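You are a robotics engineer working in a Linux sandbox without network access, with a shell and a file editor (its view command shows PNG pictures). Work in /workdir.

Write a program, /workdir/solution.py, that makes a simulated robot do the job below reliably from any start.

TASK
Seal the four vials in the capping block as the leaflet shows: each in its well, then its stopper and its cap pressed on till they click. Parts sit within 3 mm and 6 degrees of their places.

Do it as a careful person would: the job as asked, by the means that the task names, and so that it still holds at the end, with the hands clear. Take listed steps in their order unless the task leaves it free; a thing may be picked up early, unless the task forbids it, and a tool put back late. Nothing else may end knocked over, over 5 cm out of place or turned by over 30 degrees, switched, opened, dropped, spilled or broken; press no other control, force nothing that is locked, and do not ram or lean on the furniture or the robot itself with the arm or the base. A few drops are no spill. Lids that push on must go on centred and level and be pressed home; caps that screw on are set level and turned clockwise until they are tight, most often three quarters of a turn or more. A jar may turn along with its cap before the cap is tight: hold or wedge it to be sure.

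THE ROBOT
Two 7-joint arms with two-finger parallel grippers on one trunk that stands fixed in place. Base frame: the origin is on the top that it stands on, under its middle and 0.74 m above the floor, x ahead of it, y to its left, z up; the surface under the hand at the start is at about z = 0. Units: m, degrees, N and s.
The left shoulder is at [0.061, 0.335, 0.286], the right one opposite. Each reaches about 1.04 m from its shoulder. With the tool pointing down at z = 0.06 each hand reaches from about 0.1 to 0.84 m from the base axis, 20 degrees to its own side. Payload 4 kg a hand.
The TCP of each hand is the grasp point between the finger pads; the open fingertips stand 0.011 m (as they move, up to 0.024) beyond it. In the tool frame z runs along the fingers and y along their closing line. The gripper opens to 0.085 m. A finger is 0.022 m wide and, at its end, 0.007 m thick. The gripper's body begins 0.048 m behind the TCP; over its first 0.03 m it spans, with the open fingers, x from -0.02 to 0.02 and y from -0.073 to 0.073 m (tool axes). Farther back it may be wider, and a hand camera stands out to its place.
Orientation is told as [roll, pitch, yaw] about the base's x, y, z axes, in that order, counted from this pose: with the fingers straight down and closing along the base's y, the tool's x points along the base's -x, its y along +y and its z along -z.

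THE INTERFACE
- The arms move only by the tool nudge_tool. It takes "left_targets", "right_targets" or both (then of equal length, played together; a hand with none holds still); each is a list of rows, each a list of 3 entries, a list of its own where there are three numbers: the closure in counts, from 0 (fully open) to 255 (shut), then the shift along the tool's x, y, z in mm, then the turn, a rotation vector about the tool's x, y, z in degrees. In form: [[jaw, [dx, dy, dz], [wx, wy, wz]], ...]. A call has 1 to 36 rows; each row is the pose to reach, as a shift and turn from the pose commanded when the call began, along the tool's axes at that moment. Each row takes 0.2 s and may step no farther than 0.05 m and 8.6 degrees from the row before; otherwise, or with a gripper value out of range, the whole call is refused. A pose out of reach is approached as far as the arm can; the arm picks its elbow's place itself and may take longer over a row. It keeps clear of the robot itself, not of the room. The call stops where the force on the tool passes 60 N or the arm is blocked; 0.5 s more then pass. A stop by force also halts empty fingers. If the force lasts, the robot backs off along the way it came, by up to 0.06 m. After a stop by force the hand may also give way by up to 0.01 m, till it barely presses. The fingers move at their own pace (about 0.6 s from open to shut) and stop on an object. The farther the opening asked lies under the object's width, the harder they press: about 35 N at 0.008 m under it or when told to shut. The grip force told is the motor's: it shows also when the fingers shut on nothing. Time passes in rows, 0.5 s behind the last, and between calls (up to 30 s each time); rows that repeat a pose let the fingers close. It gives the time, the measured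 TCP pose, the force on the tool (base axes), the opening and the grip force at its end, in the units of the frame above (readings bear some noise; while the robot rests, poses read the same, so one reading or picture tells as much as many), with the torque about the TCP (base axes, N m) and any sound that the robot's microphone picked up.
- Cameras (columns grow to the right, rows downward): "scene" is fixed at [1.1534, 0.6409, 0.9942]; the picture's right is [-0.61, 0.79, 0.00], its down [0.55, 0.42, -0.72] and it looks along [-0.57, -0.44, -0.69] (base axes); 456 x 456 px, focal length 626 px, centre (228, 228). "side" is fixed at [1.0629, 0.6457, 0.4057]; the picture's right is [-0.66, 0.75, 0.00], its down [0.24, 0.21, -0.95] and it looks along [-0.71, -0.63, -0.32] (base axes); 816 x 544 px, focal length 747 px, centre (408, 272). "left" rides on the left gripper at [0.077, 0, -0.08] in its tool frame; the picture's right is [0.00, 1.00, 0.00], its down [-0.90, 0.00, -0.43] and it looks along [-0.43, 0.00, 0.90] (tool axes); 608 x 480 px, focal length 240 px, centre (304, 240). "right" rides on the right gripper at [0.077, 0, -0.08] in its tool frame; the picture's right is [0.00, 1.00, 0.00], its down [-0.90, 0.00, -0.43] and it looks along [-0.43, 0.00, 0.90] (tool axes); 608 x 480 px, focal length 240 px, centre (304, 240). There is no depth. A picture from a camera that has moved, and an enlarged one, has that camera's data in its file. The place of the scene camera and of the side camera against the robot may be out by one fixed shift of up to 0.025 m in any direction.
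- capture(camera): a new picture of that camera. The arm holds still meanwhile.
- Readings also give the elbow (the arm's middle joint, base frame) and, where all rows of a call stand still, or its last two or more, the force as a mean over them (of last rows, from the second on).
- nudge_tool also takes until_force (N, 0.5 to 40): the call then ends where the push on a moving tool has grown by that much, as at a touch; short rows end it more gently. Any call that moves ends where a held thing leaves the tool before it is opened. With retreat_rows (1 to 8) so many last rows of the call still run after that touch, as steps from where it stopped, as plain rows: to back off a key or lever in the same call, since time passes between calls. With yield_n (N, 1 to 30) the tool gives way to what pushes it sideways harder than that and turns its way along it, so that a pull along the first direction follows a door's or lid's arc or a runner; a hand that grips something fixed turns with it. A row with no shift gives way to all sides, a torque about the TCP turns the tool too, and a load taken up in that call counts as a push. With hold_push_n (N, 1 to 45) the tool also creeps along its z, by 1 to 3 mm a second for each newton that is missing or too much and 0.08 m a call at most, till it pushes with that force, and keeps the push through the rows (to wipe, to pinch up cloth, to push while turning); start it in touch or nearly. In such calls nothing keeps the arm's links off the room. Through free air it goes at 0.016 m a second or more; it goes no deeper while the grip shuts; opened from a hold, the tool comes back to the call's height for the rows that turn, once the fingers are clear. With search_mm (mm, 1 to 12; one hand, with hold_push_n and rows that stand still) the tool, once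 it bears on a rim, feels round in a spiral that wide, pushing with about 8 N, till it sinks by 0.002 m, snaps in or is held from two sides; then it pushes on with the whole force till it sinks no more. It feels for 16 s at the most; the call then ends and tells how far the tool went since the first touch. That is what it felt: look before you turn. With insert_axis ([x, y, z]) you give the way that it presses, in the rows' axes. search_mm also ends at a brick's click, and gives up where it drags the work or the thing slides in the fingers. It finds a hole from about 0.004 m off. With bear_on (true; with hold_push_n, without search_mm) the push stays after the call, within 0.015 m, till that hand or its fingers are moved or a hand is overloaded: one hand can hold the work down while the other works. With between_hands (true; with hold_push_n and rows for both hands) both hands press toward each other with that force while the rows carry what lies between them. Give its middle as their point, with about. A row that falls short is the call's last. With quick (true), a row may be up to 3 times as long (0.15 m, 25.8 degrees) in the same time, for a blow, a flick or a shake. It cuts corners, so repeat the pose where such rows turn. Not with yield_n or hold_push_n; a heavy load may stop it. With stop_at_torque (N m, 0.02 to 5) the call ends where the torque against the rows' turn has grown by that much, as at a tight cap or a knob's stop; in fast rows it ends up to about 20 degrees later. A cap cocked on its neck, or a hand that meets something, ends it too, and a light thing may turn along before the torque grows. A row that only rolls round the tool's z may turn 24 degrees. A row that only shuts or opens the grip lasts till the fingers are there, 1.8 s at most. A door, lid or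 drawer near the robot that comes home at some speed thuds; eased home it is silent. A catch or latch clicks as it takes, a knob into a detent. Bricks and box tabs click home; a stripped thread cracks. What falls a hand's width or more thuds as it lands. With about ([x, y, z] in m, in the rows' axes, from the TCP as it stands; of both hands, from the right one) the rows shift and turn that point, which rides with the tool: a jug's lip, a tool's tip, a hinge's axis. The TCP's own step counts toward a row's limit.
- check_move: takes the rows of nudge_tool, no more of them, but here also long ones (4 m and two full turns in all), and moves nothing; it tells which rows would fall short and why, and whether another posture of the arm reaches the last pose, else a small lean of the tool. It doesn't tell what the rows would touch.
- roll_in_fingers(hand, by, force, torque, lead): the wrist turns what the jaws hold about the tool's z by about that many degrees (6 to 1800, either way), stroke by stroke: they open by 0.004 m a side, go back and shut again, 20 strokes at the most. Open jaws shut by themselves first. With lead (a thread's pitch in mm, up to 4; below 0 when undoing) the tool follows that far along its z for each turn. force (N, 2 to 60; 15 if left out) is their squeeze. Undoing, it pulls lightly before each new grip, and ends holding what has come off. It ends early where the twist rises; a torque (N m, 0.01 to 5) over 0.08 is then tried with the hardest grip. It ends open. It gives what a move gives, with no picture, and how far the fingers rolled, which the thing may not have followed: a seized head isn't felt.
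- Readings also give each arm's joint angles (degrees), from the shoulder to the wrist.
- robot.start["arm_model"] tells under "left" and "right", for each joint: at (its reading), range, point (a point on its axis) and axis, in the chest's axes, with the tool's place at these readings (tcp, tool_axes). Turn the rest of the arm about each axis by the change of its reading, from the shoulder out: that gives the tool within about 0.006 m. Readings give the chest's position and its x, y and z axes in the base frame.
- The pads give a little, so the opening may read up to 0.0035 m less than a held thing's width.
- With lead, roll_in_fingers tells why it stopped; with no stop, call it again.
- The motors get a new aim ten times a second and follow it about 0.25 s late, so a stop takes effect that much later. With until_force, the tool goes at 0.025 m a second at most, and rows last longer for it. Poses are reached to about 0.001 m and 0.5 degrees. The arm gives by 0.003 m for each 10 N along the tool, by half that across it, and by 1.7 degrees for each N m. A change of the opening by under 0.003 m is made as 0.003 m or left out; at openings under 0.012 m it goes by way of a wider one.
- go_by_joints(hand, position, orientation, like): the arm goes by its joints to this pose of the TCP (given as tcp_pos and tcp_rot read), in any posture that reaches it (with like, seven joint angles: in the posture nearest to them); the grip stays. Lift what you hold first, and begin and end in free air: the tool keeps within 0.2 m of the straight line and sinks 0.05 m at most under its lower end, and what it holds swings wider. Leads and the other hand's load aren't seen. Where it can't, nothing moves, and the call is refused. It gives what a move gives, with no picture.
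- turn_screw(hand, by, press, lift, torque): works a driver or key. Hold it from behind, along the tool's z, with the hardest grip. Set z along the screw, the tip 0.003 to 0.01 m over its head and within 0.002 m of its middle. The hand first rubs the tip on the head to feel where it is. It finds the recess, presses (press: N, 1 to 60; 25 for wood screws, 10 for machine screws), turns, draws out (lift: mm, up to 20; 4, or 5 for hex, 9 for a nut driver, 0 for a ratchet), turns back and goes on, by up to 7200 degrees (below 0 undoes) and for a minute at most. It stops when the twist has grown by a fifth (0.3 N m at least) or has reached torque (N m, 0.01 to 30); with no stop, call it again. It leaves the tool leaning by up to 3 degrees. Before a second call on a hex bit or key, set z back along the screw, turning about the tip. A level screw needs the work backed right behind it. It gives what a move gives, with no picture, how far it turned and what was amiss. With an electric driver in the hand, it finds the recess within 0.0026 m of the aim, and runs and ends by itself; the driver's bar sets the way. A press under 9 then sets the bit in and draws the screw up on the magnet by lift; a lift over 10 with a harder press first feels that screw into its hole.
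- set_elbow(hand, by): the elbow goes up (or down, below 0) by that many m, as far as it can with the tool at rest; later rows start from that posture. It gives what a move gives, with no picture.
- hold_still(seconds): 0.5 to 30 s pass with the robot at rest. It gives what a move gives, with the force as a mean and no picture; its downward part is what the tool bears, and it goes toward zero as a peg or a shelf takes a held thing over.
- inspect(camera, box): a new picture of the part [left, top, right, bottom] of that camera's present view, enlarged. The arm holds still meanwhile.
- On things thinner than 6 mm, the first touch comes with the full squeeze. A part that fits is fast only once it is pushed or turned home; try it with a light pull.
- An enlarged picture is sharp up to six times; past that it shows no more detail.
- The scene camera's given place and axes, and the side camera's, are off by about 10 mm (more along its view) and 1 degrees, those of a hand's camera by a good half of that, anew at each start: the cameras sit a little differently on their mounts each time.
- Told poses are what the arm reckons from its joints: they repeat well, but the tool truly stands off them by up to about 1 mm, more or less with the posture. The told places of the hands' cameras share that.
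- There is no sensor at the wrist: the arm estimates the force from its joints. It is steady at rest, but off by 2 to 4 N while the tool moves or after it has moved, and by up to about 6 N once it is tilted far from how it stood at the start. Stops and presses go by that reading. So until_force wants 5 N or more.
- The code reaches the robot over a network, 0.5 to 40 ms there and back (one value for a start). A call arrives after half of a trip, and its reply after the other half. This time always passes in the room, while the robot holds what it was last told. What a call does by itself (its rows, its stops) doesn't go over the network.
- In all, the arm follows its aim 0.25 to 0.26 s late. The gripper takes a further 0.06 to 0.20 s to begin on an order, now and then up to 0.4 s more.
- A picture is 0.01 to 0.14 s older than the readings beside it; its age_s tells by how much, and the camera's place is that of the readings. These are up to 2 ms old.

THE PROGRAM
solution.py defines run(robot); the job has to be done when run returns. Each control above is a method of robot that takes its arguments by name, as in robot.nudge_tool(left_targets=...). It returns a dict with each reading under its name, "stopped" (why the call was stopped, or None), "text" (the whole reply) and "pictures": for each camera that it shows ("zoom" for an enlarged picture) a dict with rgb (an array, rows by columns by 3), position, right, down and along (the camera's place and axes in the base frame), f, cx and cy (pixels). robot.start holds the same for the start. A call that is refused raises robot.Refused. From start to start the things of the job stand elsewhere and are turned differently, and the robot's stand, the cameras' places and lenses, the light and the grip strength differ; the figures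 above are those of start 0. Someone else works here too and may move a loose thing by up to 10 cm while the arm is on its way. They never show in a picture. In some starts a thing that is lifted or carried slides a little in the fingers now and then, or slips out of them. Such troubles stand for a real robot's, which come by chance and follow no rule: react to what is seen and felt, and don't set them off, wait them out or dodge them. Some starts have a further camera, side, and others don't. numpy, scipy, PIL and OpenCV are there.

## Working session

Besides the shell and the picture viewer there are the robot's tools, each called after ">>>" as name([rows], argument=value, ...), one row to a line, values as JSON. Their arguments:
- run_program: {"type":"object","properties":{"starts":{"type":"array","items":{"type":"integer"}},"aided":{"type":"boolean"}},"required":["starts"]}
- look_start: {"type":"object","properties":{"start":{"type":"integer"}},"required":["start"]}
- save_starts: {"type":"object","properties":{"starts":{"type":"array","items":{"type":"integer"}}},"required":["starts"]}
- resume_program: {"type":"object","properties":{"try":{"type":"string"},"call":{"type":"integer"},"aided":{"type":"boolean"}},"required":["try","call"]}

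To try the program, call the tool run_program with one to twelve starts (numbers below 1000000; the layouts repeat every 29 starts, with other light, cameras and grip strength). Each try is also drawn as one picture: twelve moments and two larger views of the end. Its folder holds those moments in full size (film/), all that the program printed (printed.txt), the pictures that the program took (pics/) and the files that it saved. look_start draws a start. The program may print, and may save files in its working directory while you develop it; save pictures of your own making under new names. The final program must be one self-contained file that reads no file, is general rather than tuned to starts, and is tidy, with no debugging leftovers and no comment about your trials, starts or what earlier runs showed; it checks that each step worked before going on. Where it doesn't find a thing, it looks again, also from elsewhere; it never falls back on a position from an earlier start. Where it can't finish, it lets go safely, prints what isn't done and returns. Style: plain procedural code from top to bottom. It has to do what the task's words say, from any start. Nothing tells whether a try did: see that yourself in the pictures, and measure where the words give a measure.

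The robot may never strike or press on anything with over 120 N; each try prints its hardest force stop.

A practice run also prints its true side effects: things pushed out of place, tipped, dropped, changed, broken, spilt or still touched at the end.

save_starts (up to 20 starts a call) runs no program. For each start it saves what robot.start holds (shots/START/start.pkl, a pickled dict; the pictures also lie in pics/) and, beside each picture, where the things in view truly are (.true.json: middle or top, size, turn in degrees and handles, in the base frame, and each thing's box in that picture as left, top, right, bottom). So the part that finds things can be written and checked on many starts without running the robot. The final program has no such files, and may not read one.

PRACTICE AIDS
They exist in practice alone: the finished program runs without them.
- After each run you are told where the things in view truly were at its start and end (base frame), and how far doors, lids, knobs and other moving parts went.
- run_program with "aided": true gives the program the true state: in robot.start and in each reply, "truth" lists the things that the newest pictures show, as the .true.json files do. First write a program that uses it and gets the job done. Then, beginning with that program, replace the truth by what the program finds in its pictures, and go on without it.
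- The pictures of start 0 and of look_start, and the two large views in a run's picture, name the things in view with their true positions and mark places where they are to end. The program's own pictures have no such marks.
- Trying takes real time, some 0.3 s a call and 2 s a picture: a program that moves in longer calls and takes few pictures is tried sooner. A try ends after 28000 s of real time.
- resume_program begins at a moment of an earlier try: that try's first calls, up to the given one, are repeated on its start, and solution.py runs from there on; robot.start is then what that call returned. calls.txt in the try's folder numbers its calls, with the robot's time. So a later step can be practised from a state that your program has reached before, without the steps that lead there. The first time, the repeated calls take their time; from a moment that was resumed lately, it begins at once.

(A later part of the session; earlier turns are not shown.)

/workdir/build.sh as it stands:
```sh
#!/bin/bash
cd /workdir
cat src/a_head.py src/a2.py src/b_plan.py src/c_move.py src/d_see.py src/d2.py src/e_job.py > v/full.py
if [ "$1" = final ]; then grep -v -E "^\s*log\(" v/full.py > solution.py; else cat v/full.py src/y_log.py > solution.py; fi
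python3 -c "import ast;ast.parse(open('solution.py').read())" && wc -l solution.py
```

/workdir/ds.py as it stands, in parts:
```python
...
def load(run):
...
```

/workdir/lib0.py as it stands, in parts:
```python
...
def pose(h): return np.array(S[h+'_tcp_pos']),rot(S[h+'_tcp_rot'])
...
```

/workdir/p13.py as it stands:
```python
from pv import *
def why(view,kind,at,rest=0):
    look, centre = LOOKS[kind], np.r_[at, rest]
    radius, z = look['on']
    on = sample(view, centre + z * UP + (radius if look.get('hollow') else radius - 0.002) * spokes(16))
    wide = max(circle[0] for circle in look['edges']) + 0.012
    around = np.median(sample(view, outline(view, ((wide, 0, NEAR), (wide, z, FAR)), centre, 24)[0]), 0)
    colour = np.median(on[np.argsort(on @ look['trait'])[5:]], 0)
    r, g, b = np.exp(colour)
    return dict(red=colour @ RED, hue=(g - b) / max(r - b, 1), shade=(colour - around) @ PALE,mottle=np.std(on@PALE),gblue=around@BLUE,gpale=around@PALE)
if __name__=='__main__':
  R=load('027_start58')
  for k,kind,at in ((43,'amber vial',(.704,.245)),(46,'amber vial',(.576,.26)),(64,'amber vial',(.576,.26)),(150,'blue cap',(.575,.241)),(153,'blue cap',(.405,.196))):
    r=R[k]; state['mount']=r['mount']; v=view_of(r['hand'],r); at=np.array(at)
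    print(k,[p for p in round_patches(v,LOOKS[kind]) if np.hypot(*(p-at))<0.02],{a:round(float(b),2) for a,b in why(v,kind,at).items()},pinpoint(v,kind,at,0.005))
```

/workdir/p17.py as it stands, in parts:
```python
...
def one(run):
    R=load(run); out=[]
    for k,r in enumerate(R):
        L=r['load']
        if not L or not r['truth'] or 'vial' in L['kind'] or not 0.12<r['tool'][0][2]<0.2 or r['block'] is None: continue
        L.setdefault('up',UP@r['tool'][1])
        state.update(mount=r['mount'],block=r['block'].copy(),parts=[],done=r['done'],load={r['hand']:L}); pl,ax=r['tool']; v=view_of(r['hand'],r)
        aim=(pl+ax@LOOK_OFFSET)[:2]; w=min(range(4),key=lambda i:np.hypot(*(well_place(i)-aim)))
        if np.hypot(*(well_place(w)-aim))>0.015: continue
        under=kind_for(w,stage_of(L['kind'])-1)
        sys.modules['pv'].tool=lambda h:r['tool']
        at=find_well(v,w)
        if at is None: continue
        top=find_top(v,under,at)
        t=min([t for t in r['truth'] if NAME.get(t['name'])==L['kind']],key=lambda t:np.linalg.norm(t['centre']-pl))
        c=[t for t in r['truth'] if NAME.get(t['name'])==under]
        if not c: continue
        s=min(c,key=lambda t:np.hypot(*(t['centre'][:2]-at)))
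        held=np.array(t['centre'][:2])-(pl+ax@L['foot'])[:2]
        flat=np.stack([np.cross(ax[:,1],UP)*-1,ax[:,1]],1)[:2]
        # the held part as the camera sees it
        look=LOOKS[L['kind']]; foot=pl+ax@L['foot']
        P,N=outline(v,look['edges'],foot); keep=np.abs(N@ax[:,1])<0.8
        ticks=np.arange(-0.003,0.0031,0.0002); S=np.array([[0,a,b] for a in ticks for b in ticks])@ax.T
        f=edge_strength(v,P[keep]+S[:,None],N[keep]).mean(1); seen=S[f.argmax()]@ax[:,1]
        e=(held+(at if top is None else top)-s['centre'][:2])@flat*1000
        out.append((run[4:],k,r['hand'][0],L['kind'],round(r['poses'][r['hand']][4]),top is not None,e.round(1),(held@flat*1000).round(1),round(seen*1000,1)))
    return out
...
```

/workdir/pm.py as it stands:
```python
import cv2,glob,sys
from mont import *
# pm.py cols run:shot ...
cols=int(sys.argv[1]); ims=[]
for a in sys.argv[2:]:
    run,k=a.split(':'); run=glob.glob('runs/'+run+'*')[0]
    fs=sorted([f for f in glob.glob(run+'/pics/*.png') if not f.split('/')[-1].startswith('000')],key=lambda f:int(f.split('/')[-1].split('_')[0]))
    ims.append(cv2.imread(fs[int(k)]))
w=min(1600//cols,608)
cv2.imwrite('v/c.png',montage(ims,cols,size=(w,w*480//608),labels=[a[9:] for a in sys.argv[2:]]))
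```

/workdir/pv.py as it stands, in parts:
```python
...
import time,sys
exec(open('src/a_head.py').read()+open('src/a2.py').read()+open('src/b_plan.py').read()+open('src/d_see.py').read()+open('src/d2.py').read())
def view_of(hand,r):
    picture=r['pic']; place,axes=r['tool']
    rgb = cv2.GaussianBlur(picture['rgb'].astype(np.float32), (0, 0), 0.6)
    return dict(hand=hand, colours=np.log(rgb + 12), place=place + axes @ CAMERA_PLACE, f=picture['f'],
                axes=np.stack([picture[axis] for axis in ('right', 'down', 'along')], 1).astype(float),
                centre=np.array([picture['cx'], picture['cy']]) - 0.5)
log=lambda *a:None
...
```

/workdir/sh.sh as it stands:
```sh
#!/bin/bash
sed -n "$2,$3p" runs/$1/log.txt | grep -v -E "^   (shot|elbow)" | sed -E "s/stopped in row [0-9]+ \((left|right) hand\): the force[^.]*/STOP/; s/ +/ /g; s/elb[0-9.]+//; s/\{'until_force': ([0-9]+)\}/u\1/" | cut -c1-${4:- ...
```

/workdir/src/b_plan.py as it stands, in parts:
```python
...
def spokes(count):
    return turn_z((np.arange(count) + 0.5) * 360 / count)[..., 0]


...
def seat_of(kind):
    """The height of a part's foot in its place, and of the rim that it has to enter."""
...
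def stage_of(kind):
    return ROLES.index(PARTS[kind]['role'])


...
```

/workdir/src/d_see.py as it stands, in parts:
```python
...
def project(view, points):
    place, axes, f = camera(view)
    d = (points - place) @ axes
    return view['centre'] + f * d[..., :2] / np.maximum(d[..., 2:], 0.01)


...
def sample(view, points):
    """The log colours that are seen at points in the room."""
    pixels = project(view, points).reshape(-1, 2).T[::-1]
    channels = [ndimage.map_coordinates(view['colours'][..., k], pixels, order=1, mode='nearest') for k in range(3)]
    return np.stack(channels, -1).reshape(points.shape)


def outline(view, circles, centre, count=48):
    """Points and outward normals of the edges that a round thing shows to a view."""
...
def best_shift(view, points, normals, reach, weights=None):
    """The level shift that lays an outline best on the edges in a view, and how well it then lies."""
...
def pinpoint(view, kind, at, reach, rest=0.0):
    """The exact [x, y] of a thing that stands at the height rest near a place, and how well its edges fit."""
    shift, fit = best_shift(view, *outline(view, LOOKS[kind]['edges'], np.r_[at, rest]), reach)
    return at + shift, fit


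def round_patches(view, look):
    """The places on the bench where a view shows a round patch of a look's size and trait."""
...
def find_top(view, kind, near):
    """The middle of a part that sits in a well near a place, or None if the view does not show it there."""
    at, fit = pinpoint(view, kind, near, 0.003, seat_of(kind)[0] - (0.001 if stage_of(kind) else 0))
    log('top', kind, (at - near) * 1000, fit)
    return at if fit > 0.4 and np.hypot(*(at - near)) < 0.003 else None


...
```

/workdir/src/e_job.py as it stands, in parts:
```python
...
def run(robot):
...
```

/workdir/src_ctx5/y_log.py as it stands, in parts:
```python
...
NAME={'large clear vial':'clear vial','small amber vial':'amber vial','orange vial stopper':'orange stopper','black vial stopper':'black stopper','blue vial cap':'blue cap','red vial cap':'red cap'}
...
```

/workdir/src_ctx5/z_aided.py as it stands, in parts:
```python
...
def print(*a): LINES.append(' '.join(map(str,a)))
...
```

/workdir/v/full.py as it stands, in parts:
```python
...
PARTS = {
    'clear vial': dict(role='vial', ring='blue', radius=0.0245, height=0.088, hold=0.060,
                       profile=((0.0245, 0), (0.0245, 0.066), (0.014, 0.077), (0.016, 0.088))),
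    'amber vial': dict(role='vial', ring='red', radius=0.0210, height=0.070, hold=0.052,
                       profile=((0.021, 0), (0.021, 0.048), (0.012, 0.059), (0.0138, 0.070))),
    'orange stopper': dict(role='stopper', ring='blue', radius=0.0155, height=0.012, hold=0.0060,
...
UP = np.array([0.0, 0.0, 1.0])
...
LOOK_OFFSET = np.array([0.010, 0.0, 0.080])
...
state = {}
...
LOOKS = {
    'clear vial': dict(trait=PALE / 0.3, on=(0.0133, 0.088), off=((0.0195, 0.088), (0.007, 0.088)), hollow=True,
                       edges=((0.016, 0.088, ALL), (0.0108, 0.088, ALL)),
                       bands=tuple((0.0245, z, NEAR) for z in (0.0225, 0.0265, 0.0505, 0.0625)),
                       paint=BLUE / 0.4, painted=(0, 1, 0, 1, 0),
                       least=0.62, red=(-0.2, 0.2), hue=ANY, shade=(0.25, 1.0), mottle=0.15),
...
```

```bash
cd /workdir && python3 an.py 028 | cut -c1-190; grep -h PRESSED -B1 runs/028_start46/log.txt | cut -c1-250 | sed -E 's/stopped in row[^.]*//' | tail -12; python3 - <<'E'
import pickle
R=pickle.load(open('runs/028_start46/rec.pkl','rb'))
for t in R[-1]['truth']:
    if 'cap' in t['name'] or 'stopper' in t['name']: print(t)
E
```

```text
runs/028_start15 plans 13 checks 0 stock 4 cpu 48
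  296 s58 L252 #7 orange stopper [ 0.374 -0.508] 0 right -24 105.00 172.50 2.36  | LOWER right 2.08
  373 s71 L336 #10 red cap [ 0.15 -0.702] 2 right -12 105.00 142.50 1.35 [ 0.229  | AGAIN [-1.08 -1.42] 0.11
  436 s85 L416 #13 red cap [ 0.36 -0.455] 1 right -12 150.00 165.00 2.28 [ 0.22 - | INHAND right -4.75 0.51 0.12 TRUE [-0.7  0.2 -4. ] tilt 4
  440 s85 L420 #13 red cap [ 0.36 -0.455] 1 right -12 150.00 165.00 2.28 [ 0.22 - | LOWER right 1.66
runs/028_start46 plans 12 checks 0 stock 2 cpu 43
  217 s48 L183 #5 orange stopper [ 0.454 -0.088] 0 left 0 150.00 165.00 0.25 [0. | INHAND left 1.00 0.52 0.46 TRUE [ 0.9  0.6 -1. ] tilt 5
  220 s49 L189 #5 orange stopper [ 0.454 -0.088] 0 left 0 150.00 165.00 0.25 [0. | INHAND left -0.50 0.52 0.51 TRUE [-0.3 -0.1 -1.1] tilt 4
  224 s50 L194 #5 orange stopper [ 0.454 -0.088] 0 left 0 150.00 165.00 0.25 [0. | INHAND left 0.25 0.60 0.59 TRUE [ 0.2  0.3 -1.4] tilt 4
  261 s58 L243 #7 orange stopper [ 0.38 -0.047] 3 left 0 142.50 142.50 0.31 [0.2 | INHAND left -0.50 0.50 0.48 TRUE [-0.2 -0.4 -1. ] tilt 5
  264 s59 L249 #7 orange stopper [ 0.38 -0.047] 3 left 0 142.50 142.50 0.31 [0.2 | INHAND left -0.75 0.53 0.49 TRUE [-1.1 -0.2 -0.8] tilt 6
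  267 s60 L254 #7 orange stopper [ 0.38 -0.047] 3 left 0 142.50 142.50 0.31 [0.2 | INHAND left 0.25 0.59 0.58 TRUE [-0.6  0.3 -1.2] tilt 6
  386 s86 L408 #12 blue cap [0.096 0.023] 3 right -24 -172.50 -165.00 2.89 [0.296 | TOP orange stopper [2.61 1.3 ] 0.60
  390 s87 L414 #12 blue cap [0.096 0.023] 3 right -24 -172.50 -165.00 2.89 [0.296 | INHAND right 4.75 0.29 0.11 TRUE [-0.6  0.5 -0.3] tilt 17
runs/028_start48 plans 15 checks 6 stock 1 cpu 56
  130 s22 L73 #1 orange stopper [0.077 0.019] None right -24 -165.00 -135.00 4. | INHAND right -0.50 0.34 0.29 TRUE [-1.5 -0.5 -0.4] tilt 7
  135 s23 L77 #1 orange stopper [0.077 0.019] None right -24 -165.00 -135.00 4. | INHAND right -0.25 0.33 0.32 TRUE [-1.4 -0.1 -0.6] tilt 7
  139 s24 L82 #1 orange stopper [0.077 0.019] None right -24 -165.00 -135.00 4. | INHAND right 0.00 0.33 0.33 TRUE [-1.3 -0.3 -0.7] tilt 7
runs/028_start52 plans 13 checks 0 stock 1 cpu 68
  256 s51 L220 #7 black stopper [ 0.331 -0.239] 1 right 0 -120.00 -67.50 0.76 [0 | INHAND right -1.00 0.58 0.40 TRUE [ 0.6 -0.1 -1. ] tilt 4
  260 s52 L226 #7 black stopper [ 0.331 -0.239] 1 right 0 -120.00 -67.50 0.76 [0 | INHAND right 0.00 0.64 0.64 TRUE [ 0.4  0.3 -1.7] tilt 4
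  265 s53 L231 #7 black stopper [ 0.331 -0.239] 1 right 0 -120.00 -67.50 0.76 [0 | INHAND right 0.75 0.67 0.65 TRUE [ 0.1  0.1 -1.6] tilt 5
  289 s56 L252 #8 black stopper [ 0.303 -0.188] 2 left 0 112.50 105.00 0.78 [ 0. | INHAND left -1.00 0.39 0.26 TRUE [-0.7  0.6 -2. ] tilt 8
  292 s57 L258 #8 black stopper [ 0.303 -0.188] 2 left 0 112.50 105.00 0.78 [ 0. | INHAND left -0.50 0.62 0.58 TRUE [-1.3  0.7 -1.7] tilt 8
  295 s58 L263 #8 black stopper [ 0.303 -0.188] 2 left 0 112.50 105.00 0.78 [ 0. | INHAND left -0.50 0.66 0.60 TRUE [-0.8  0.4 -1.7] tilt 8
  296 s59 L267 #8 black stopper [ 0.303 -0.188] 2 left 0 112.50 105.00 0.78 [ 0. | INHAND left -0.50 0.66 0.60 TRUE [-0.8  0.4 -1.8] tilt 8
  297 s60 L271 #8 black stopper [ 0.303 -0.188] 2 left 0 112.50 105.00 0.78 [ 0. | INHAND left -0.50 0.65 0.60 TRUE [-0.8  0.4 -1.8] tilt 8
  385 s79 L386 #12 blue cap [ 0.121 -0.235] 0 left -12 -165.00 -172.50 1.76 [0.21 | INHAND left -1.75 0.50 0.24 TRUE [ 0.4  0.2 -2.1] tilt 2
runs/028_start54 plans 21 checks 0 stock 7 cpu 93
  296 s54 L203 #8 amber vial [ 0.362 -0.326] 1 left -12 -112.50 -120.00 1.91 [ 0 | 296.0 l n5  -> [   0.363   -0.325    0.104 -112.5    -12.   ]  in row 5 (left hand): the held thing left th
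  318 s63 L225 #8 amber vial [ 0.362 -0.326] 1 left -12 -112.50 -120.00 1.91 [ 0 | NOTE examined amber vial [ 0.365 -0.317] [ 0.366 -0.316] [0. 0. 1.] 0.67 True 3
  429 s85 L349 #13 black stopper [ 0.34 -0.58] 1 right -24 135.00 157.50 2.20 [ 0 | INHAND right 0.75 0.48 0.46 TRUE [-2.1 -0.1  0.3] tilt 1
  431 s85 L351 #13 black stopper [ 0.34 -0.58] 1 right -24 135.00 157.50 2.20 [ 0 | 431.9 r n3  -> [  0.219  -0.385   0.113 157.5   -24.   ]  in row 3 (right hand): the held thing left the t
  434 s86 L355 #13 black stopper [ 0.34 -0.58] 1 right -24 135.00 157.50 2.20 [ 0 | TOP black stopper [-1.71 -0.18] 0.45
  437 s86 L359 #13 black stopper [ 0.34 -0.58] 1 right -24 135.00 157.50 2.20 [ 0 | PRESSED right 3.01 0
  440 s86 L362 #13 black stopper [ 0.34 -0.58] 1 right -24 135.00 157.50 2.20 [ 0 | PRESSED right 1.91 0
  453 s90 L383 #14 orange stopper [ 0.34 -0.44] 0 right -24 135.00 -180.00 2.28 [ | INHAND right 0.75 0.31 0.31 TRUE [-2.1  0.1  0.9] tilt 3
  457 s91 L388 #14 orange stopper [ 0.34 -0.44] 0 right -24 135.00 -180.00 2.28 [ | INHAND right 0.00 0.39 0.39 TRUE [-2.2 -0.1 -0.1] tilt 3
  470 s93 L403 #15 blue cap [ 0.23 -0.765] 3 right 0 112.50 135.00 0.93 [ 0.218 - | AGAIN [-3.24 -3.43] 0.06
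  494 s100 L433 #16 blue cap [ 0.151 -0.772] 3 right 0 -172.50 -142.50 0.94 [ 0.21 | LOWER right 7.80
  556 s113 L509 #19 blue cap [ 0.151 -0.772] 0 right -24 157.50 -172.50 2.44 [ 0.2 | PICK blue cap [ 0.151 -0.772] None
runs/028_start58 plans 12 checks 0 stock 1 cpu 38
  4 s L7  | UNTWISTED left 9.30 [ -6.7   2.4  -6.6  88.8   0.1  88.9 120.2]
  136 s27 L100 #2 amber vial [0.699 0.23 ] 1 left 0 -82.50 -112.50 1.04 [0.339 0 | INHAND left 2.75 0.50 0.32 TRUE [-0.6  0.6  2.8] tilt 0
  179 s36 L146 #4 clear vial [ 0.715 -0.033] 0 left 12 -165.00 -135.00 1.62 [0.2 | INHAND left 5.75 0.49 0.27 TRUE [0.4 0.3 4.2] tilt 1
  196 s40 L165 #5 orange stopper [0.517 0.182] 3 left 0 -90.00 -97.50 0.32 [0.47 | INHAND left -0.75 0.44 0.41 TRUE [-1.5 -0.2 -1. ] tilt 4
  198 s41 L171 #5 orange stopper [0.517 0.182] 3 left 0 -90.00 -97.50 0.32 [0.47 | INHAND left -0.25 0.44 0.44 TRUE [-1.9 -0.2 -0.3] tilt 4
  202 s42 L176 #5 orange stopper [0.517 0.182] 3 left 0 -90.00 -97.50 0.32 [0.47 | INHAND left -0.25 0.50 0.50 TRUE [-1.9 -0.1 -1. ] tilt 4
  243 s50 L225 #7 orange stopper [ 0.012 -0.084] 0 left -12 97.50 150.00 2.01 [0 | INHAND left -1.50 0.46 0.33 TRUE [ 0.2  0.7 -1.1] tilt 7
  248 s51 L231 #7 orange stopper [ 0.012 -0.084] 0 left -12 97.50 150.00 2.01 [0 | INHAND left 0.00 0.45 0.45 TRUE [-0.6  0.  -1.5] tilt 7
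  251 s52 L236 #7 orange stopper [ 0.012 -0.084] 0 left -12 97.50 150.00 2.01 [0 | INHAND left 1.75 0.47 0.45 TRUE [-0.9 -0.  -0.9] tilt 7
--
 329.6 r n12 {'until_force': 26} -> [  0.498   0.092   0.096 225.      0.   ] err [ 0.2  0.9 30.1] F[-1.2, 0.5, 1.3] w0.0000 g18 elb0.026 
  PRESSED right 0.11 1
--
 353.7 r n12 {'until_force': 26} -> [  0.431   0.086   0.078 225.      0.   ] err [ 0.7  0.9 29. ] F[-1.0, 0.3, 0.8] w0.0000 g19 elb0.029 
  PRESSED right -0.99 1
--
 374.7 r n12 {'until_force': 26} -> [  0.363   0.081   0.078 210.      0.   ] err [ 0.8  0.4 28.9] F[0.1, 0.3, 2.4] w0.0000 g18 elb0.027 
  PRESSED right -1.09 1
--
 397.1 r n12 {'until_force': 26} -> [  0.298   0.075   0.098 195.    -24.   ] err [ 0.7  0.2 28.7] F[0.1, -0.5, 3.3] w0.0000 g18 elb0.031 
  PRESSED right -1.29 1
{'name': 'vial capping block', 'centre': [0.397, 0.083, 0.013], 'size': [0.28, 0.076, 0.026], 'yaw': -175.0, 'tilt': 0, 'foot_top_z': [0.0, 0.026]}
{'name': 'orange vial stopper', 'centre': [0.296, 0.074, 0.092], 'size': [0.031, 0.031, 0.012], 'yaw': 118.0, 'tilt': 0, 'foot_top_z': [0.086, 0.098]}
{'name': 'blue vial cap', 'centre': [0.498, 0.091, 0.096], 'size': [0.036, 0.036, 0.014], 'yaw': -102.0, 'tilt': 0, 'foot_top_z': [0.089, 0.102]}
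{'name': 'black vial stopper', 'centre': [0.431, 0.086, 0.074], 'size': [0.027, 0.027, 0.012], 'yaw': 127.0, 'tilt': 0, 'foot_top_z': [0.068, 0.08]}
{'name': 'red vial cap', 'centre': [0.431, 0.086, 0.076], 'size': [0.032, 0.032, 0.014], 'yaw': 33.0, 'tilt': 0, 'foot_top_z': [0.07, 0.083]}
{'name': 'black vial stopper', 'centre': [0.363, 0.08, 0.074], 'size': [0.027, 0.027, 0.012], 'yaw': -52.0, 'tilt': 0, 'foot_top_z': [0.068, 0.08]}
{'name': 'red vial cap', 'centre': [0.363, 0.08, 0.076], 'size': [0.032, 0.032, 0.014], 'yaw': -96.0, 'tilt': 0, 'foot_top_z': [0.07, 0.083]}
{'name': 'orange vial stopper', 'centre': [0.499, 0.092, 0.092], 'size': [0.031, 0.031, 0.012], 'yaw': -145.0, 'tilt': 0, 'foot_top_z': [0.086, 0.098]}
{'name': 'blue vial cap', 'centre': [0.298, 0.075, 0.099], 'size': [0.036, 0.036, 0.014], 'yaw': -34.0, 'tilt': 17, 'foot_top_z': [0.085, 0.112]}
```

```bash
cd /workdir && ./sh.sh 028_start54 412 440 170; ./sh.sh 028_start54 505 512 170; cat > ov.py <<'E'
# ov.py run shot kind x y rest : overlay of the outline at a place (green) on an enlarged crop
from pv import *
import cv2
def crop(run,k,items,half=60,zoom=5):
    R=load(run); r=R[k]; state['mount']=r['mount']; v=view_of(r['hand'],r)
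    c=project(v,np.r_[items[0][1],items[0][2]+PARTS[items[0][0]]['height']]).astype(int); x0,y0=np.maximum(c-half,0)
    im=cv2.resize(r['pic']['rgb'][y0:y0+2*half,x0:x0+2*half,::-1],None,fx=zoom,fy=zoom,interpolation=cv2.INTER_CUBIC)
    for (kind,at,rest),col in zip(items,[(0,255,0),(255,0,255),(255,255,0)]):
        for p in project(v,outline(v,LOOKS[kind]['edges'],np.r_[at,rest])[0]): cv2.circle(im,tuple(((p-[x0,y0]+0.5)*zoom).astype(int)),1,col,-1)
    return cv2.copyMakeBorder(im,0,2*half*zoom-im.shape[0],0,2*half*zoom-im.shape[1],0)
E
python3 - <<'E'
from ov import *
a=crop('028_start46',86,[('orange stopper',(0.2957,0.074),0.086),('orange stopper',(0.298,0.075),0.086)])
R=load('028_start54'); print([(t['name'],t['centre'],t['tilt']) for k in (99,100) for t in R[k]['truth'] if 'blue vial' in t['name'] or 'orange' in t['name']])
b=crop('028_start54',99,[('orange stopper',(0.219,-0.518),0.086)]); c=crop('028_start54',100,[('orange stopper',(0.219,-0.518),0.086)])
cv2.imwrite('v/c.png',np.hstack([a,b,c]))
print(load('028_start46')[86]['mount'])
E
./sh.sh 028_start46 396 416 150
```

```text
 482.4 r n7 -> [ 0.141 -0.773 0.094 187.5 0. ] err [0.1 0.3 0.5] F[-2.7, -0.2, 1.7] w0.0520 g0  
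 PICK blue cap [ 0.151 -0.772] [ 0.151 -0.772]
 483.5 r n2 -> [ 0.151 -0.772 0.048 -172.5 0. ] err [-0.6 1. -0.6] F[-1.5, -0.2, 0.2] w0.0520 g0  
 AGAIN [-0.038 0.152] 0.45
 485.0 r n4 u12 -> [ 0.151 -0.772 0.027 -172.5 0. ] err [ 0.1 -0.3 0.3] F[-1.8, 0.0, 0.6] w0.0520 g0  
 486.5 r n1 -> [ 0.151 -0.772 0.027 -172.5 0. ] err [-0.1 0.1 0.2] F[-1.4, 0.4, 1.7] w0.0360 g27  
 INHAND right 0.25 0.44 0.44 TRUE [-0. -0. -0.] tilt 1
 487.5 r n2 -> [ 0.151 -0.772 0.048 -172.5 0. ] err [0.6 0.2 0.3] F[-1.3, -0.3, -0.2] w0.0360 g27  
 490.7 r n9 -> [ 0.21 -0.524 0.178 217.5 0. ] err [-0.3 -0.9 0.2] F[-2.5, 0.8, 0.4] w0.0360 g27  
 RINGS [ 0.319 -0.478] 0.68 210 1.00
 TOP orange stopper [ 0.433 -0.433] 0.56
 INHAND right 0.00 0.59 0.59 TRUE [-0.2 0.2 -0.5] tilt 1
 491.5 r n1 -> [ 0.219 -0.519 0.178 217.5 0. ] err [-0. 0.1 -0.3] F[-1.6, 1.5, 0.8] w0.0360 g27  
 492.6 r n3 -> [ 0.219 -0.519 0.133 217.5 0. ] err [ 0.2 -0.8 -0.4] F[-1.6, 0.3, 1.2] w0.0360 g27  
 494.2 r n5 u7 -> [ 0.219 -0.519 0.113 217.5 0. ] err [ 0.2 -0.7 9.3] F[-1.9, 0.9, 0.6] w0.0360 g28  STOP
 INHAND right -0.25 0.55 0.53 TRUE [-0.2 -0.4 -0.2] tilt 1
 LOWER right 7.80
 495.4 r n3 -> [ 0.219 -0.519 0.178 217.5 0. ] err [-0.4 0.5 0.2] F[-1.0, 0.2, -0.4] w0.0360 g27  
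 498.5 r n9 -> [ 0.141 -0.773 0.094 187.5 0. ] err [0.7 1.1 0. ] F[-0.5, 0.2, 2.0] w0.0360 g28  
 INHAND right -0.25 0.55 0.54 TRUE [ 0.1 -0.3 -0.7] tilt 1
 499.3 r n1 -> [ 0.151 -0.772 0.094 187.5 0. ] err [0.2 0.6 0.6] F[-2.1, 0.4, 1.3] w0.0360 g27  
 500.5 r n3 -> [ 0.151 -0.772 0.045 187.5 0. ] err [ 0.7 -0.3 -0. ] F[-1.0, 1.1, 0.3] w0.0360 g28  
 502.0 r n5 u7 -> [ 0.151 -0.772 0.025 187.5 0. ] err [0.4 0.1 1.2] F[-1.2, 0.9, 2.7] w0.0360 g27  
 553.5 r n3 -> [ 0.218 -0.452 0.16 142.5 -12. ] err [-0.2 0.5 -0.8] F[-2.5, -0.2, 0.2] w0.0000 g23  
 PLAN blue cap [ 0.151 -0.772] 0 right -24 157.50 -172.50 2.44 [ 0.209 -0.314]
 556.5 r n10 -> [ 0.173 -0.781 0.091 157.5 -24. ] err [ 0.6 -0.7 -0.9] F[-1.1, -0.6, 1.3] w0.0520 g0  
 PICK blue cap [ 0.151 -0.772] None
 560.2 r n15 -> [ 0.151 -0.772 0.35 251.636 0. ] err [-0.5 0.1 -0.6] F[-1.3, 0.5, 1.1] w0.0000 g20  
 STOCK [ 0.21 -0.42 -87.28] 1 [blue cap]
[('orange vial stopper', [0.208, -0.314, 0.092], 0), ('blue vial cap', [0.109, -0.694, 0.007], 0), ('orange vial stopper', [0.219, -0.518, 0.092], 0), ('blue vial cap', [0.21, -0.525, 0.159], 1), ('orange vial stopper', [0.208, -0.314, 0.092], 0), ('blue vial cap', [0.109, -0.694, 0.007], 0), ('orange vial stopper', [0.219, -0.518, 0.092], 0), ('blue vial cap', [0.219, -0.519, 0.103], 1)]
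{'left': array([ 0.005,  0.002, -0.003,  0.004,  0.002,  0.005, -0.   ]), 'right': array([-0.001,  0.003,  0.007, -0.001, -0.001,  0.   ,  0.001])}
 PICK blue cap [0.096 0.023] [0.095 0.023]
 380.0 r n2 -> [ 0.102 0.024 0.048 -172.5 -24. ] err [-0.6 0.2 -0.3] F[-0.8, 0.4, 1.7] w0.0520 g0  
 AGAIN [0.368 0.074] 0.54
 381.3 r n4 u12 -> [ 0.102 0.024 0.028 -172.5 -24. ] err [ 0.4 -0.3 -0.4] F[0.3, 1.0, 1.5] w0.0520 g0  
 382.9 r n1 -> [ 0.102 0.024 0.028 -172.5 -24. ] err [ 0.5 -0.3 -0.3] F[0.4, 1.1, 1.9] w0.0364 g28  
 INHAND right -0.25 0.47 0.45 TRUE [-0.3 0.1 0.1] tilt 0
 383.9 r n2 -> [ 0.102 0.024 0.048 -172.5 -24. ] err [-0.2 -0.1 0.1] F[-1.8, -0.7, 1.1] w0.0364 g27  
 386.8 r n8 -> [ 0.318 0.08 0.175 195. -24. ] err [ 0.6 -0.8 0.1] F[-0.6, 1.1, 2.2] w0.0364 g28  
 RINGS [-0.324 0.162] 0.70 100 1.00
 TOP orange stopper [2.61 1.3 ] 0.60
 INHAND right 0.25 0.53 0.51 TRUE [0.2 0.1 0.6] tilt 1
 387.6 r n1 -> [ 0.305 0.077 0.175 195. -24. ] err [ 0.4 0.2 -0.4] F[-0.6, -1.5, 0.4] w0.0364 g28  
 388.7 r n3 -> [ 0.305 0.077 0.134 195. -24. ] err [ 0.2 -0.4 -0.2] F[0.0, -1.8, 1.8] w0.0364 g28  
 390.5 r n5 u7 -> [ 0.305 0.077 0.114 195. -24. ] err [0.2 0.5 5. ] F[0.1, -0.1, 3.6] w0.0364 g27  STOP
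 INHAND right 4.75 0.29 0.11 TRUE [-0.6 0.5 -0.3] tilt 17
 LOWER right -0.89
 391.5 r n1 -> [ 0.305 0.077 0.119 195. -24. ] err [ 0. 0. -0.1] F[0.2, 0.1, 2.5] w0.0461 g0  
```

View /workdir/v/c.png

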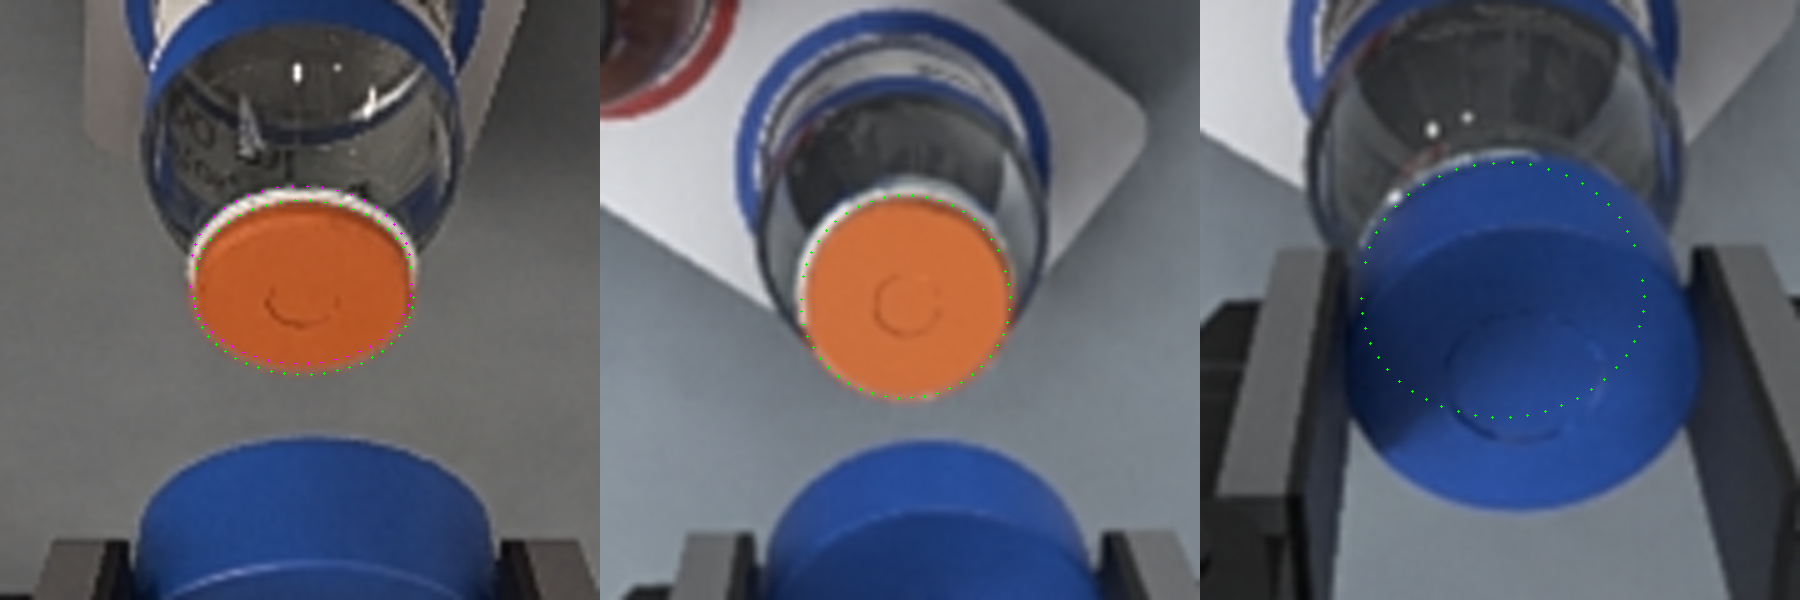

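```bash
cd /workdir && python3 - <<'E'
import re,glob,numpy as np
P=[]
for f in glob.glob('runs/02[1-8]*/log.txt'):
    prev=None;pp=None
    for l in open(f):
        m=re.match(r'\s*(\d+\.\d) [lr] n(\d+) (.*?)-> \[(.*?)\] err \[(.*?)\]',l)
        if not m: continue
        e=np.array(m[5].split(),float); pose=np.array(m[4].split(),float)
        if ("'until_force': 7" in m[3] or "'until_force': 12" in m[3]) and prev is not None and not prev[0] and abs(pose[4])<35 and np.abs(prev[1]).max()<2.5: P.append((*prev[1][:2],*e[:2],'STOP' in l or 'stopped' in l, '12' in m[3]))
        prev=(m[3].strip(),e)
P=np.array(P)
for name,s in(('pick',P[:,5]==1),('put free',(P[:,5]==0)&(P[:,4]==0)),('put stop',(P[:,5]==0)&(P[:,4]==1))):
    a=P[s,:2].ravel(); b=P[s,2:4].ravel(); k=np.abs(b)<2; a,b=a[k],b[k]; print(name,len(a),'hover sd %.2f end sd %.2f slope %.2f resid %.2f'%(a.std(),b.std(),a@b/(a@a),np.std(b-a*(a@b/(a@a)))))
E
cat > p19.py <<'E'
# colour-aware outline fit against the plain one, on the bench and on the vials
from pv import *
from multiprocessing import Pool
def aware(view,kind,at,reach,rest):
    points,normals=outline(view,LOOKS[kind]['edges'],np.r_[at,rest])
    own=np.median(sample(view,np.r_[at,rest+PARTS[kind]['height']]+0.005*spokes(12)),0)
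    P=sys.modules['pv']; old=P.edge_strength
    def es(view,points,normals):
        across = 0.7 * normals * np.linalg.norm(points - view['place'], axis=-1, keepdims=True) / view['f']
        o,i=sample(view, points + across),sample(view, points - across)
        change=np.maximum(np.linalg.norm(o-own,axis=-1)-np.linalg.norm(i-own,axis=-1),0)
        return change/(change+0.3)
    P.edge_strength=es
    try: s,f=best_shift(view,points,normals,reach)
    finally: P.edge_strength=old
    return at+s,f
def one(run):
    R=load(run); out=[]
    for k,r in enumerate(R):
        if not r['truth'] or r['block'] is None: continue
        state['mount']=r['mount']; pl,ax=r['tool']; v=None
        for t in r['truth']:
            kind=NAME.get(t['name'])
            if not kind or 'vial' in kind or t['tilt']>3: continue
            top=np.r_[t['centre'][:2],t['foot_top_z'][1]]
            if np.linalg.norm((top-pl)@ax-LOOK_OFFSET)>0.015: continue
            rest=0 if top[2]<0.03 else seat_of(kind)[0]-0.001
            if rest and 'cap' in kind: continue
            v=v or view_of(r['hand'],r); flat=np.stack([np.cross(ax[:,1],UP)*-1,ax[:,1]],1)[:2]
            a,fa=pinpoint(v,kind,top[:2],0.004,rest); b,fb=aware(v,kind,top[:2],0.004,rest)
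            out.append((kind,rest>0,run[4:],k,round(r['poses'][r['hand']][4]),*((a-top[:2])@flat*1000),fa,*((b-top[:2])@flat*1000),fb))
    return out
if __name__=='__main__':
    O=[o for x in Pool(2).map(one,[r[5:] for r in sorted(glob.glob('runs/02[1278]_*'))]) for o in x]
    for key in sorted({o[:2] for o in O}):
        A=np.array([o[5:] for o in O if o[:2]==key]); print(key,len(A),'mean',A.mean(0).round(2),'sd',A.std(0).round(2),'minfit',A[:,[2,5]].min(0).round(2))
    for o in O:
        if np.hypot(o[5]-o[8],o[6]-o[9])>0.6: print(*o[:5],np.round(o[5:],2))
E
python3 p19.py
```

```text
pick 462 hover sd 0.51 end sd 0.40 slope 0.16 resid 0.39
put free 282 hover sd 0.40 end sd 0.36 slope 0.01 resid 0.36
put stop 192 hover sd 0.42 end sd 0.39 slope -0.02 resid 0.39
('black stopper', False) 36 mean [0.39 0.07 0.65 0.75 0.06 0.53] sd [0.61 0.56 0.05 0.72 0.65 0.09] minfit [0.54 0.35]
('black stopper', True) 60 mean [ 0.48 -0.2   0.56  0.25 -0.12  0.46] sd [1.54 1.3  0.13 1.58 1.34 0.11] minfit [0.3  0.26]
('blue cap', False) 37 mean [ 0.51  0.14  0.49 -0.57  0.11  0.33] sd [0.65 0.52 0.04 2.29 0.62 0.11] minfit [0.4  0.14]
('orange stopper', False) 69 mean [ 0.07  0.21  0.54 -0.25  0.24  0.49] sd [0.66 0.48 0.05 0.71 0.47 0.06] minfit [0.46 0.34]
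('orange stopper', True) 63 mean [ 0.13 -0.26  0.54 -0.27 -0.55  0.48] sd [1.77 1.16 0.12 1.26 1.35 0.11] minfit [0.27 0.23]
('red cap', False) 34 mean [ 0.49 -0.    0.55 -0.01  0.08  0.41] sd [0.45 0.59 0.04 2.4  0.63 0.12] minfit [0.48 0.1 ]
black stopper True start29 69 0 [ 4.95 -1.6   0.31 -3.3   1.6   0.27]
orange stopper True start29 79 0 [ 5.06 -0.92  0.28 -2.99 -3.94  0.25]
black stopper False start33 36 -12 [ 0.47 -0.16  0.65  1.4  -0.18  0.42]
black stopper False start36 43 0 [0.78 0.79 0.69 0.67 0.09 0.5 ]
orange stopper False start36 58 0 [-0.04 -0.21  0.54 -0.92 -0.24  0.49]
blue cap False start36 63 0 [ 0.16 -0.14  0.49 -4.59 -0.17  0.29]
red cap False start36 68 0 [ 0.84 -0.28  0.55  1.51 -0.37  0.37]
black stopper True start36 72 0 [ 4.13 -2.86  0.3  -2.31 -3.73  0.27]
orange stopper True start36 76 0 [0.15 0.42 0.57 0.72 0.19 0.48]
orange stopper True start36 77 0 [-1.85 -3.15  0.3  -2.47 -3.06  0.28]
black stopper True start36 81 -12 [ 0.18 -0.04  0.53  0.78 -0.64  0.39]
black stopper True start36 82 -12 [-1.81  4.45  0.31 -3.13 -2.99  0.27]
black stopper False start38 43 0 [0.48 0.55 0.67 1.02 0.95 0.56]
blue cap False start38 63 0 [ 0.04 -0.64  0.5  -4.36 -0.52  0.31]
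red cap False start38 68 0 [-0.57  0.24  0.53 -5.03  0.3   0.33]
black stopper True start38 71 0 [ 0.21 -0.02  0.71 -0.03 -0.94  0.5 ]
black stopper True start38 72 0 [ 4.09 -2.93  0.37 -1.66  2.72  0.31]
blue cap False start38 73 -12 [ 1.02  0.01  0.52  1.3  -1.15  0.14]
orange stopper True start38 79 -24 [0.4  0.11 0.58 1.1  0.37 0.45]
red cap False start38 81 -24 [0.97 0.92 0.59 1.83 1.18 0.48]
black stopper True start38 84 -24 [1.1  0.73 0.63 2.21 1.09 0.47]
black stopper False start44 115 -12 [ 0.25 -0.31  0.71  1.08 -0.27  0.46]
orange stopper False start44 120 -24 [ 0.94 -0.39  0.5  -2.43  0.19  0.39]
blue cap False start44 130 0 [ 0.71 -0.09  0.5  -3.78  0.25  0.31]
orange stopper True start44 134 0 [ 4.88 -0.35  0.33 -2.68 -3.52  0.27]
red cap False start44 135 -12 [ 0.45 -0.37  0.61  1.07 -0.11  0.33]
red cap False start44 145 -12 [ 0.64 -0.14  0.56 -1.13  0.26  0.19]
black stopper True start44 149 -12 [-3.34 -3.11  0.32 -2.41 -3.35  0.27]
black stopper True start48 83 0 [ 0.61  0.3   0.7   1.26 -0.27  0.48]
orange stopper False start48 106 24 [-0.99  0.34  0.55 -0.36  0.6   0.46]
orange stopper False start48 160 24 [-0.7   0.21  0.55 -0.14  0.51  0.47]
orange stopper False start48 179 24 [-0.91  0.25  0.55 -0.21  0.39  0.45]
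orange stopper False start48 204 24 [-0.19  0.54  0.55 -0.98  0.33  0.44]
orange stopper False start48 233 24 [-0.25  0.93  0.52 -0.9   0.75  0.45]
orange stopper False start48 251 24 [-0.04  0.34  0.52 -0.79  0.33  0.46]
orange stopper False start49 26 -24 [ 0.77  0.14  0.51 -0.97 -0.19  0.43]
red cap False start49 29 -33 [ 0.91 -0.15  0.51 -1.08  0.41  0.1 ]
red cap False start49 32 -24 [1.15 0.5  0.57 2.44 0.58 0.33]
orange stopper False start49 92 0 [ 0.84 -0.18  0.54  0.11 -0.22  0.49]
black stopper False start49 97 -12 [ 1.5  -0.45  0.66  2.26 -1.08  0.51]
black stopper True start49 101 -12 [0.78 0.36 0.65 1.58 0.45 0.52]
orange stopper True start49 111 0 [ 4.86  0.13  0.3  -2.25 -4.02  0.27]
red cap False start49 112 -12 [ 0.11 -1.23  0.55  0.96 -1.37  0.4 ]
black stopper True start49 115 -12 [ 0.75 -0.42  0.6   1.66 -0.25  0.44]
orange stopper True start49 125 24 [-0.62 -0.66  0.57  0.86 -0.82  0.55]
orange stopper False start52 40 0 [ 1.89 -1.27  0.55  1.42 -0.77  0.52]
black stopper False start52 50 0 [0.67 0.27 0.65 1.26 0.1  0.49]
black stopper True start52 63 0 [1.08 0.4  0.62 1.79 0.21 0.45]
blue cap False start52 72 -12 [ 0.43 -0.14  0.5   1.29 -0.28  0.32]
orange stopper True start52 81 -12 [-2.12  3.3   0.27 -0.77 -0.    0.23]
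black stopper True start52 85 12 [ 0.86 -0.95  0.55  0.93 -0.09  0.48]
black stopper True start52 86 12 [0.48 0.18 0.56 0.19 0.95 0.5 ]
black stopper True start52 87 12 [ 0.16 -0.12  0.55  0.15  0.61  0.5 ]
orange stopper False start54 26 -33 [ 1.47 -0.21  0.47 -1.98  0.43  0.34]
black stopper False start54 79 -12 [ 0.85  0.18  0.65  1.53 -0.09  0.47]
black stopper True start54 83 -12 [0.18 0.86 0.65 0.9  1.26 0.46]
blue cap False start54 89 0 [ 0.39  0.06  0.45 -3.31  0.44  0.29]
orange stopper True start54 93 0 [ 5.38 -0.17  0.31 -1.63 -2.74  0.27]
red cap False start54 94 -12 [ 0.48  0.32  0.52 -6.43  0.85  0.27]
black stopper True start54 97 -12 [0.27 1.   0.66 0.9  1.18 0.51]
red cap False start54 104 -24 [ 1.34 -0.28  0.54  2.5  -0.22  0.33]
black stopper True start57 67 -12 [ 0.36  0.6   0.52  0.03 -0.44  0.34]
blue cap False start57 77 0 [ 0.4   0.17  0.47 -3.13  0.14  0.3 ]
orange stopper True start57 81 0 [ 4.28 -1.67  0.34 -1.46 -3.21  0.29]
black stopper True start57 85 0 [-0.62  0.47  0.61 -2.16  0.59  0.44]
black stopper True start57 86 0 [ 0.79 -3.07  0.36 -2.29 -2.38  0.31]
red cap False start57 87 -12 [-0.04 -0.76  0.48 -6.69 -0.68  0.27]
black stopper True start57 90 -12 [0.48 0.3  0.61 0.85 0.87 0.4 ]
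blue cap False start57 92 -12 [2.17 0.37 0.5  2.98 0.5  0.37]
orange stopper True start57 95 -12 [ 0.53  0.25  0.53  2.75 -0.3   0.42]
orange stopper True start57 96 -12 [-2.21  1.89  0.31 -0.96 -0.32  0.24]
orange stopper False start46 91 0 [ 0.35  0.52  0.51 -0.36  0.47  0.47]
orange stopper False start46 97 0 [ 0.64 -0.26  0.51 -0.58 -0.06  0.47]
blue cap False start58 150 0 [-0.84  0.7   0.41 -4.52  0.83  0.3 ]
blue cap False start58 153 0 [-0.6   0.35  0.4  -4.07  0.04  0.34]
orange stopper False start15 45 0 [-0.3   0.02  0.58 -1.16  0.23  0.55]
black stopper False start15 50 -12 [ 0.2  -0.34  0.74  0.68 -0.79  0.58]
blue cap False start15 66 0 [ 0.38  0.11  0.52 -3.56 -0.31  0.31]
red cap False start15 70 -12 [ 0.52 -0.46  0.63  1.52 -0.69  0.38]
red cap False start15 74 -12 [ 0.7  -0.18  0.62  1.59 -0.07  0.36]
blue cap False start15 78 -24 [ 0.51  0.07  0.58  1.11 -0.69  0.25]
red cap False start15 82 -12 [ 0.28  0.01  0.58 -0.82  0.3   0.23]
orange stopper True start46 86 -24 [ 3.12 -0.29  0.6   0.78  0.05  0.58]
black stopper False start48 54 0 [-0.03 -0.03  0.7   0.44  0.44  0.56]
blue cap False start48 74 0 [ 0.57 -0.11  0.46 -3.69  0.62  0.32]
black stopper True start52 69 0 [ 1.26 -0.05  0.63  2.08 -0.19  0.5 ]
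black stopper True start52 82 12 [ 0.04 -0.21  0.55  0.02  0.45  0.51]
orange stopper False start54 32 -33 [ 1.11 -0.01  0.47 -1.96  0.38  0.35]
orange stopper False start54 73 0 [ 0.7  -0.01  0.52  0.01 -0.05  0.48]
black stopper False start54 77 -12 [ 1.23  0.29  0.65  2.25 -0.14  0.48]
black stopper False start54 82 -24 [1.25 0.44 0.59 1.86 0.44 0.4 ]
blue cap False start54 92 0 [ 0.54  0.33  0.46 -2.97  0.61  0.29]
blue cap False start54 96 0 [ 0.03  0.15  0.44 -3.3   0.26  0.29]
blue cap False start54 103 0 [ 0.29  0.14  0.41 -3.04  0.15  0.28]
red cap False start54 108 -12 [ 0.51 -0.03  0.53 -6.37  0.61  0.27]
black stopper True start54 111 -12 [0.55 0.31 0.63 1.21 0.78 0.44]
blue cap False start54 113 -24 [1.47 1.17 0.44 2.39 0.63 0.14]
red cap False start54 116 -24 [ 0.7  -0.78  0.55  1.87 -0.67  0.32]
```

```bash
cd /workdir && python3 - <<'E'
import re
s=open('p17.py').read()
i=s.index("        # the held part as"); j=s.index("    return out")
s=s[:i]+'''        tops=[pinpoint(v,under,at,reach,seat_of(under)[0]-(0.001 if stage_of(under) else 0))[0] for reach in(0.003,0.0015)]
        out.append((run[4:],k,'cap' in L['kind'],round(r['poses'][r['hand']][4]),[(held+p-s['centre'][:2])@flat*1000 for p in [at,*tops]]))
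    return out
if __name__=='__main__':
    O=[o for x in Pool(2).map(one,[r[5:] for r in sorted(glob.glob('runs/02[1-8]_*'))]) for o in x]
    for cap in(False,True):
      for name,sel in(('tilt>=0',lambda t:t>=0),('tilt<0',lambda t:t<0)):
        E=np.array([o[4] for o in O if o[2]==cap and sel(o[3])]); print('cap' if cap else 'stopper',name,len(E))
        for n,e in(('ring',E[:,0]),('top3',E[:,1]),('top1.5',E[:,2]),('mix.3',0.3*E[:,0]+0.7*E[:,2]),('mix.5',0.5*E[:,0]+0.5*E[:,2])): print('   ',n,e.mean(0).round(2),e.std(0).round(2),np.hypot(*e.T).max().round(2))
'''
open('p17.py','w').write(s)
E
python3 p17.py
```

```text
stopper tilt>=0 46
    ring [-0.31  0.09] [0.8  0.77] 2.78
    top3 [-0.23  0.19] [0.65 1.02] 6.11
    top1.5 [-0.22  0.14] [0.62 0.81] 4.09
    mix.3 [-0.25  0.13] [0.63 0.78] 3.68
    mix.5 [-0.27  0.12] [0.66 0.76] 3.42
stopper tilt<0 20
    ring [-0.63 -0.  ] [0.92 0.63] 2.12
    top3 [-0.27 -0.09] [0.63 0.51] 1.66
    top1.5 [-0.27 -0.09] [0.63 0.51] 1.66
    mix.3 [-0.38 -0.06] [0.7  0.51] 1.65
    mix.5 [-0.45 -0.05] [0.75 0.53] 1.65
cap tilt>=0 46
    ring [-0.18 -0.14] [0.76 0.67] 1.93
    top3 [-0.05 -0.08] [0.7  0.58] 1.77
    top1.5 [-0.08 -0.07] [0.65 0.58] 1.74
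    mix.3 [-0.11 -0.09] [0.65 0.59] 1.77
    mix.5 [-0.13 -0.1 ] [0.67 0.6 ] 1.79
cap tilt<0 23
    ring [-0.22  0.05] [0.59 0.72] 2.07
    top3 [0.2  0.04] [0.86 0.51] 3.05
    top1.5 [0.09 0.06] [0.62 0.51] 1.59
    mix.3 [-0.    0.06] [0.56 0.55] 1.47
    mix.5 [-0.06  0.06] [0.55 0.6 ] 1.64
```

```bash
cd /workdir && python3 - <<'E'
def sub(f,a,b,n=1):
    s=open(f).read(); assert s.count(a)==n,(f,a,s.count(a)); open(f,'w').write(s.replace(a,b))
sub('src/d_see.py',"pinpoint(view, kind, near, 0.003, seat_of","pinpoint(view, kind, near, 0.0015, seat_of")
sub('src/d_see.py',"return at if fit > 0.4 and np.hypot(*(at - near)) < 0.003 else None","return at if fit > 0.4 else None")
from p13 import *
R=load('028_start54'); r=R[113]; state['mount']=r['mount']; v=view_of(r['hand'],r); kind='blue cap'; at=np.array([0.151,-0.772])
print([p for p in round_patches(v,LOOKS[kind]) if np.hypot(*(p-at))<0.02],{a:round(float(b),2) for a,b in why(v,kind,at).items()},pinpoint(v,kind,at,0.005))
E
python3 pm.py 2 028_start54:113 028_start54:86
```

```text
[] {'red': -0.22, 'hue': -43.26, 'shade': 0.18, 'mottle': 0.03, 'gblue': 0.11, 'gpale': 5.05} (array([ 0.152, -0.774]), np.float32(0.44267568))
```

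View /workdir/v/c.png

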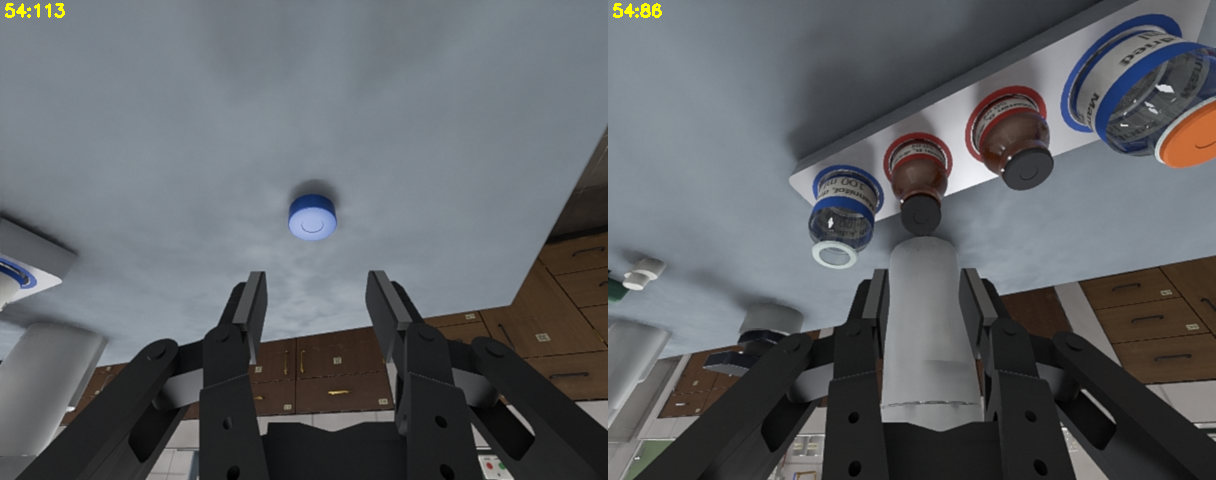

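```bash
cd /workdir && ./build.sh
```

```text
1623 solution.py
```

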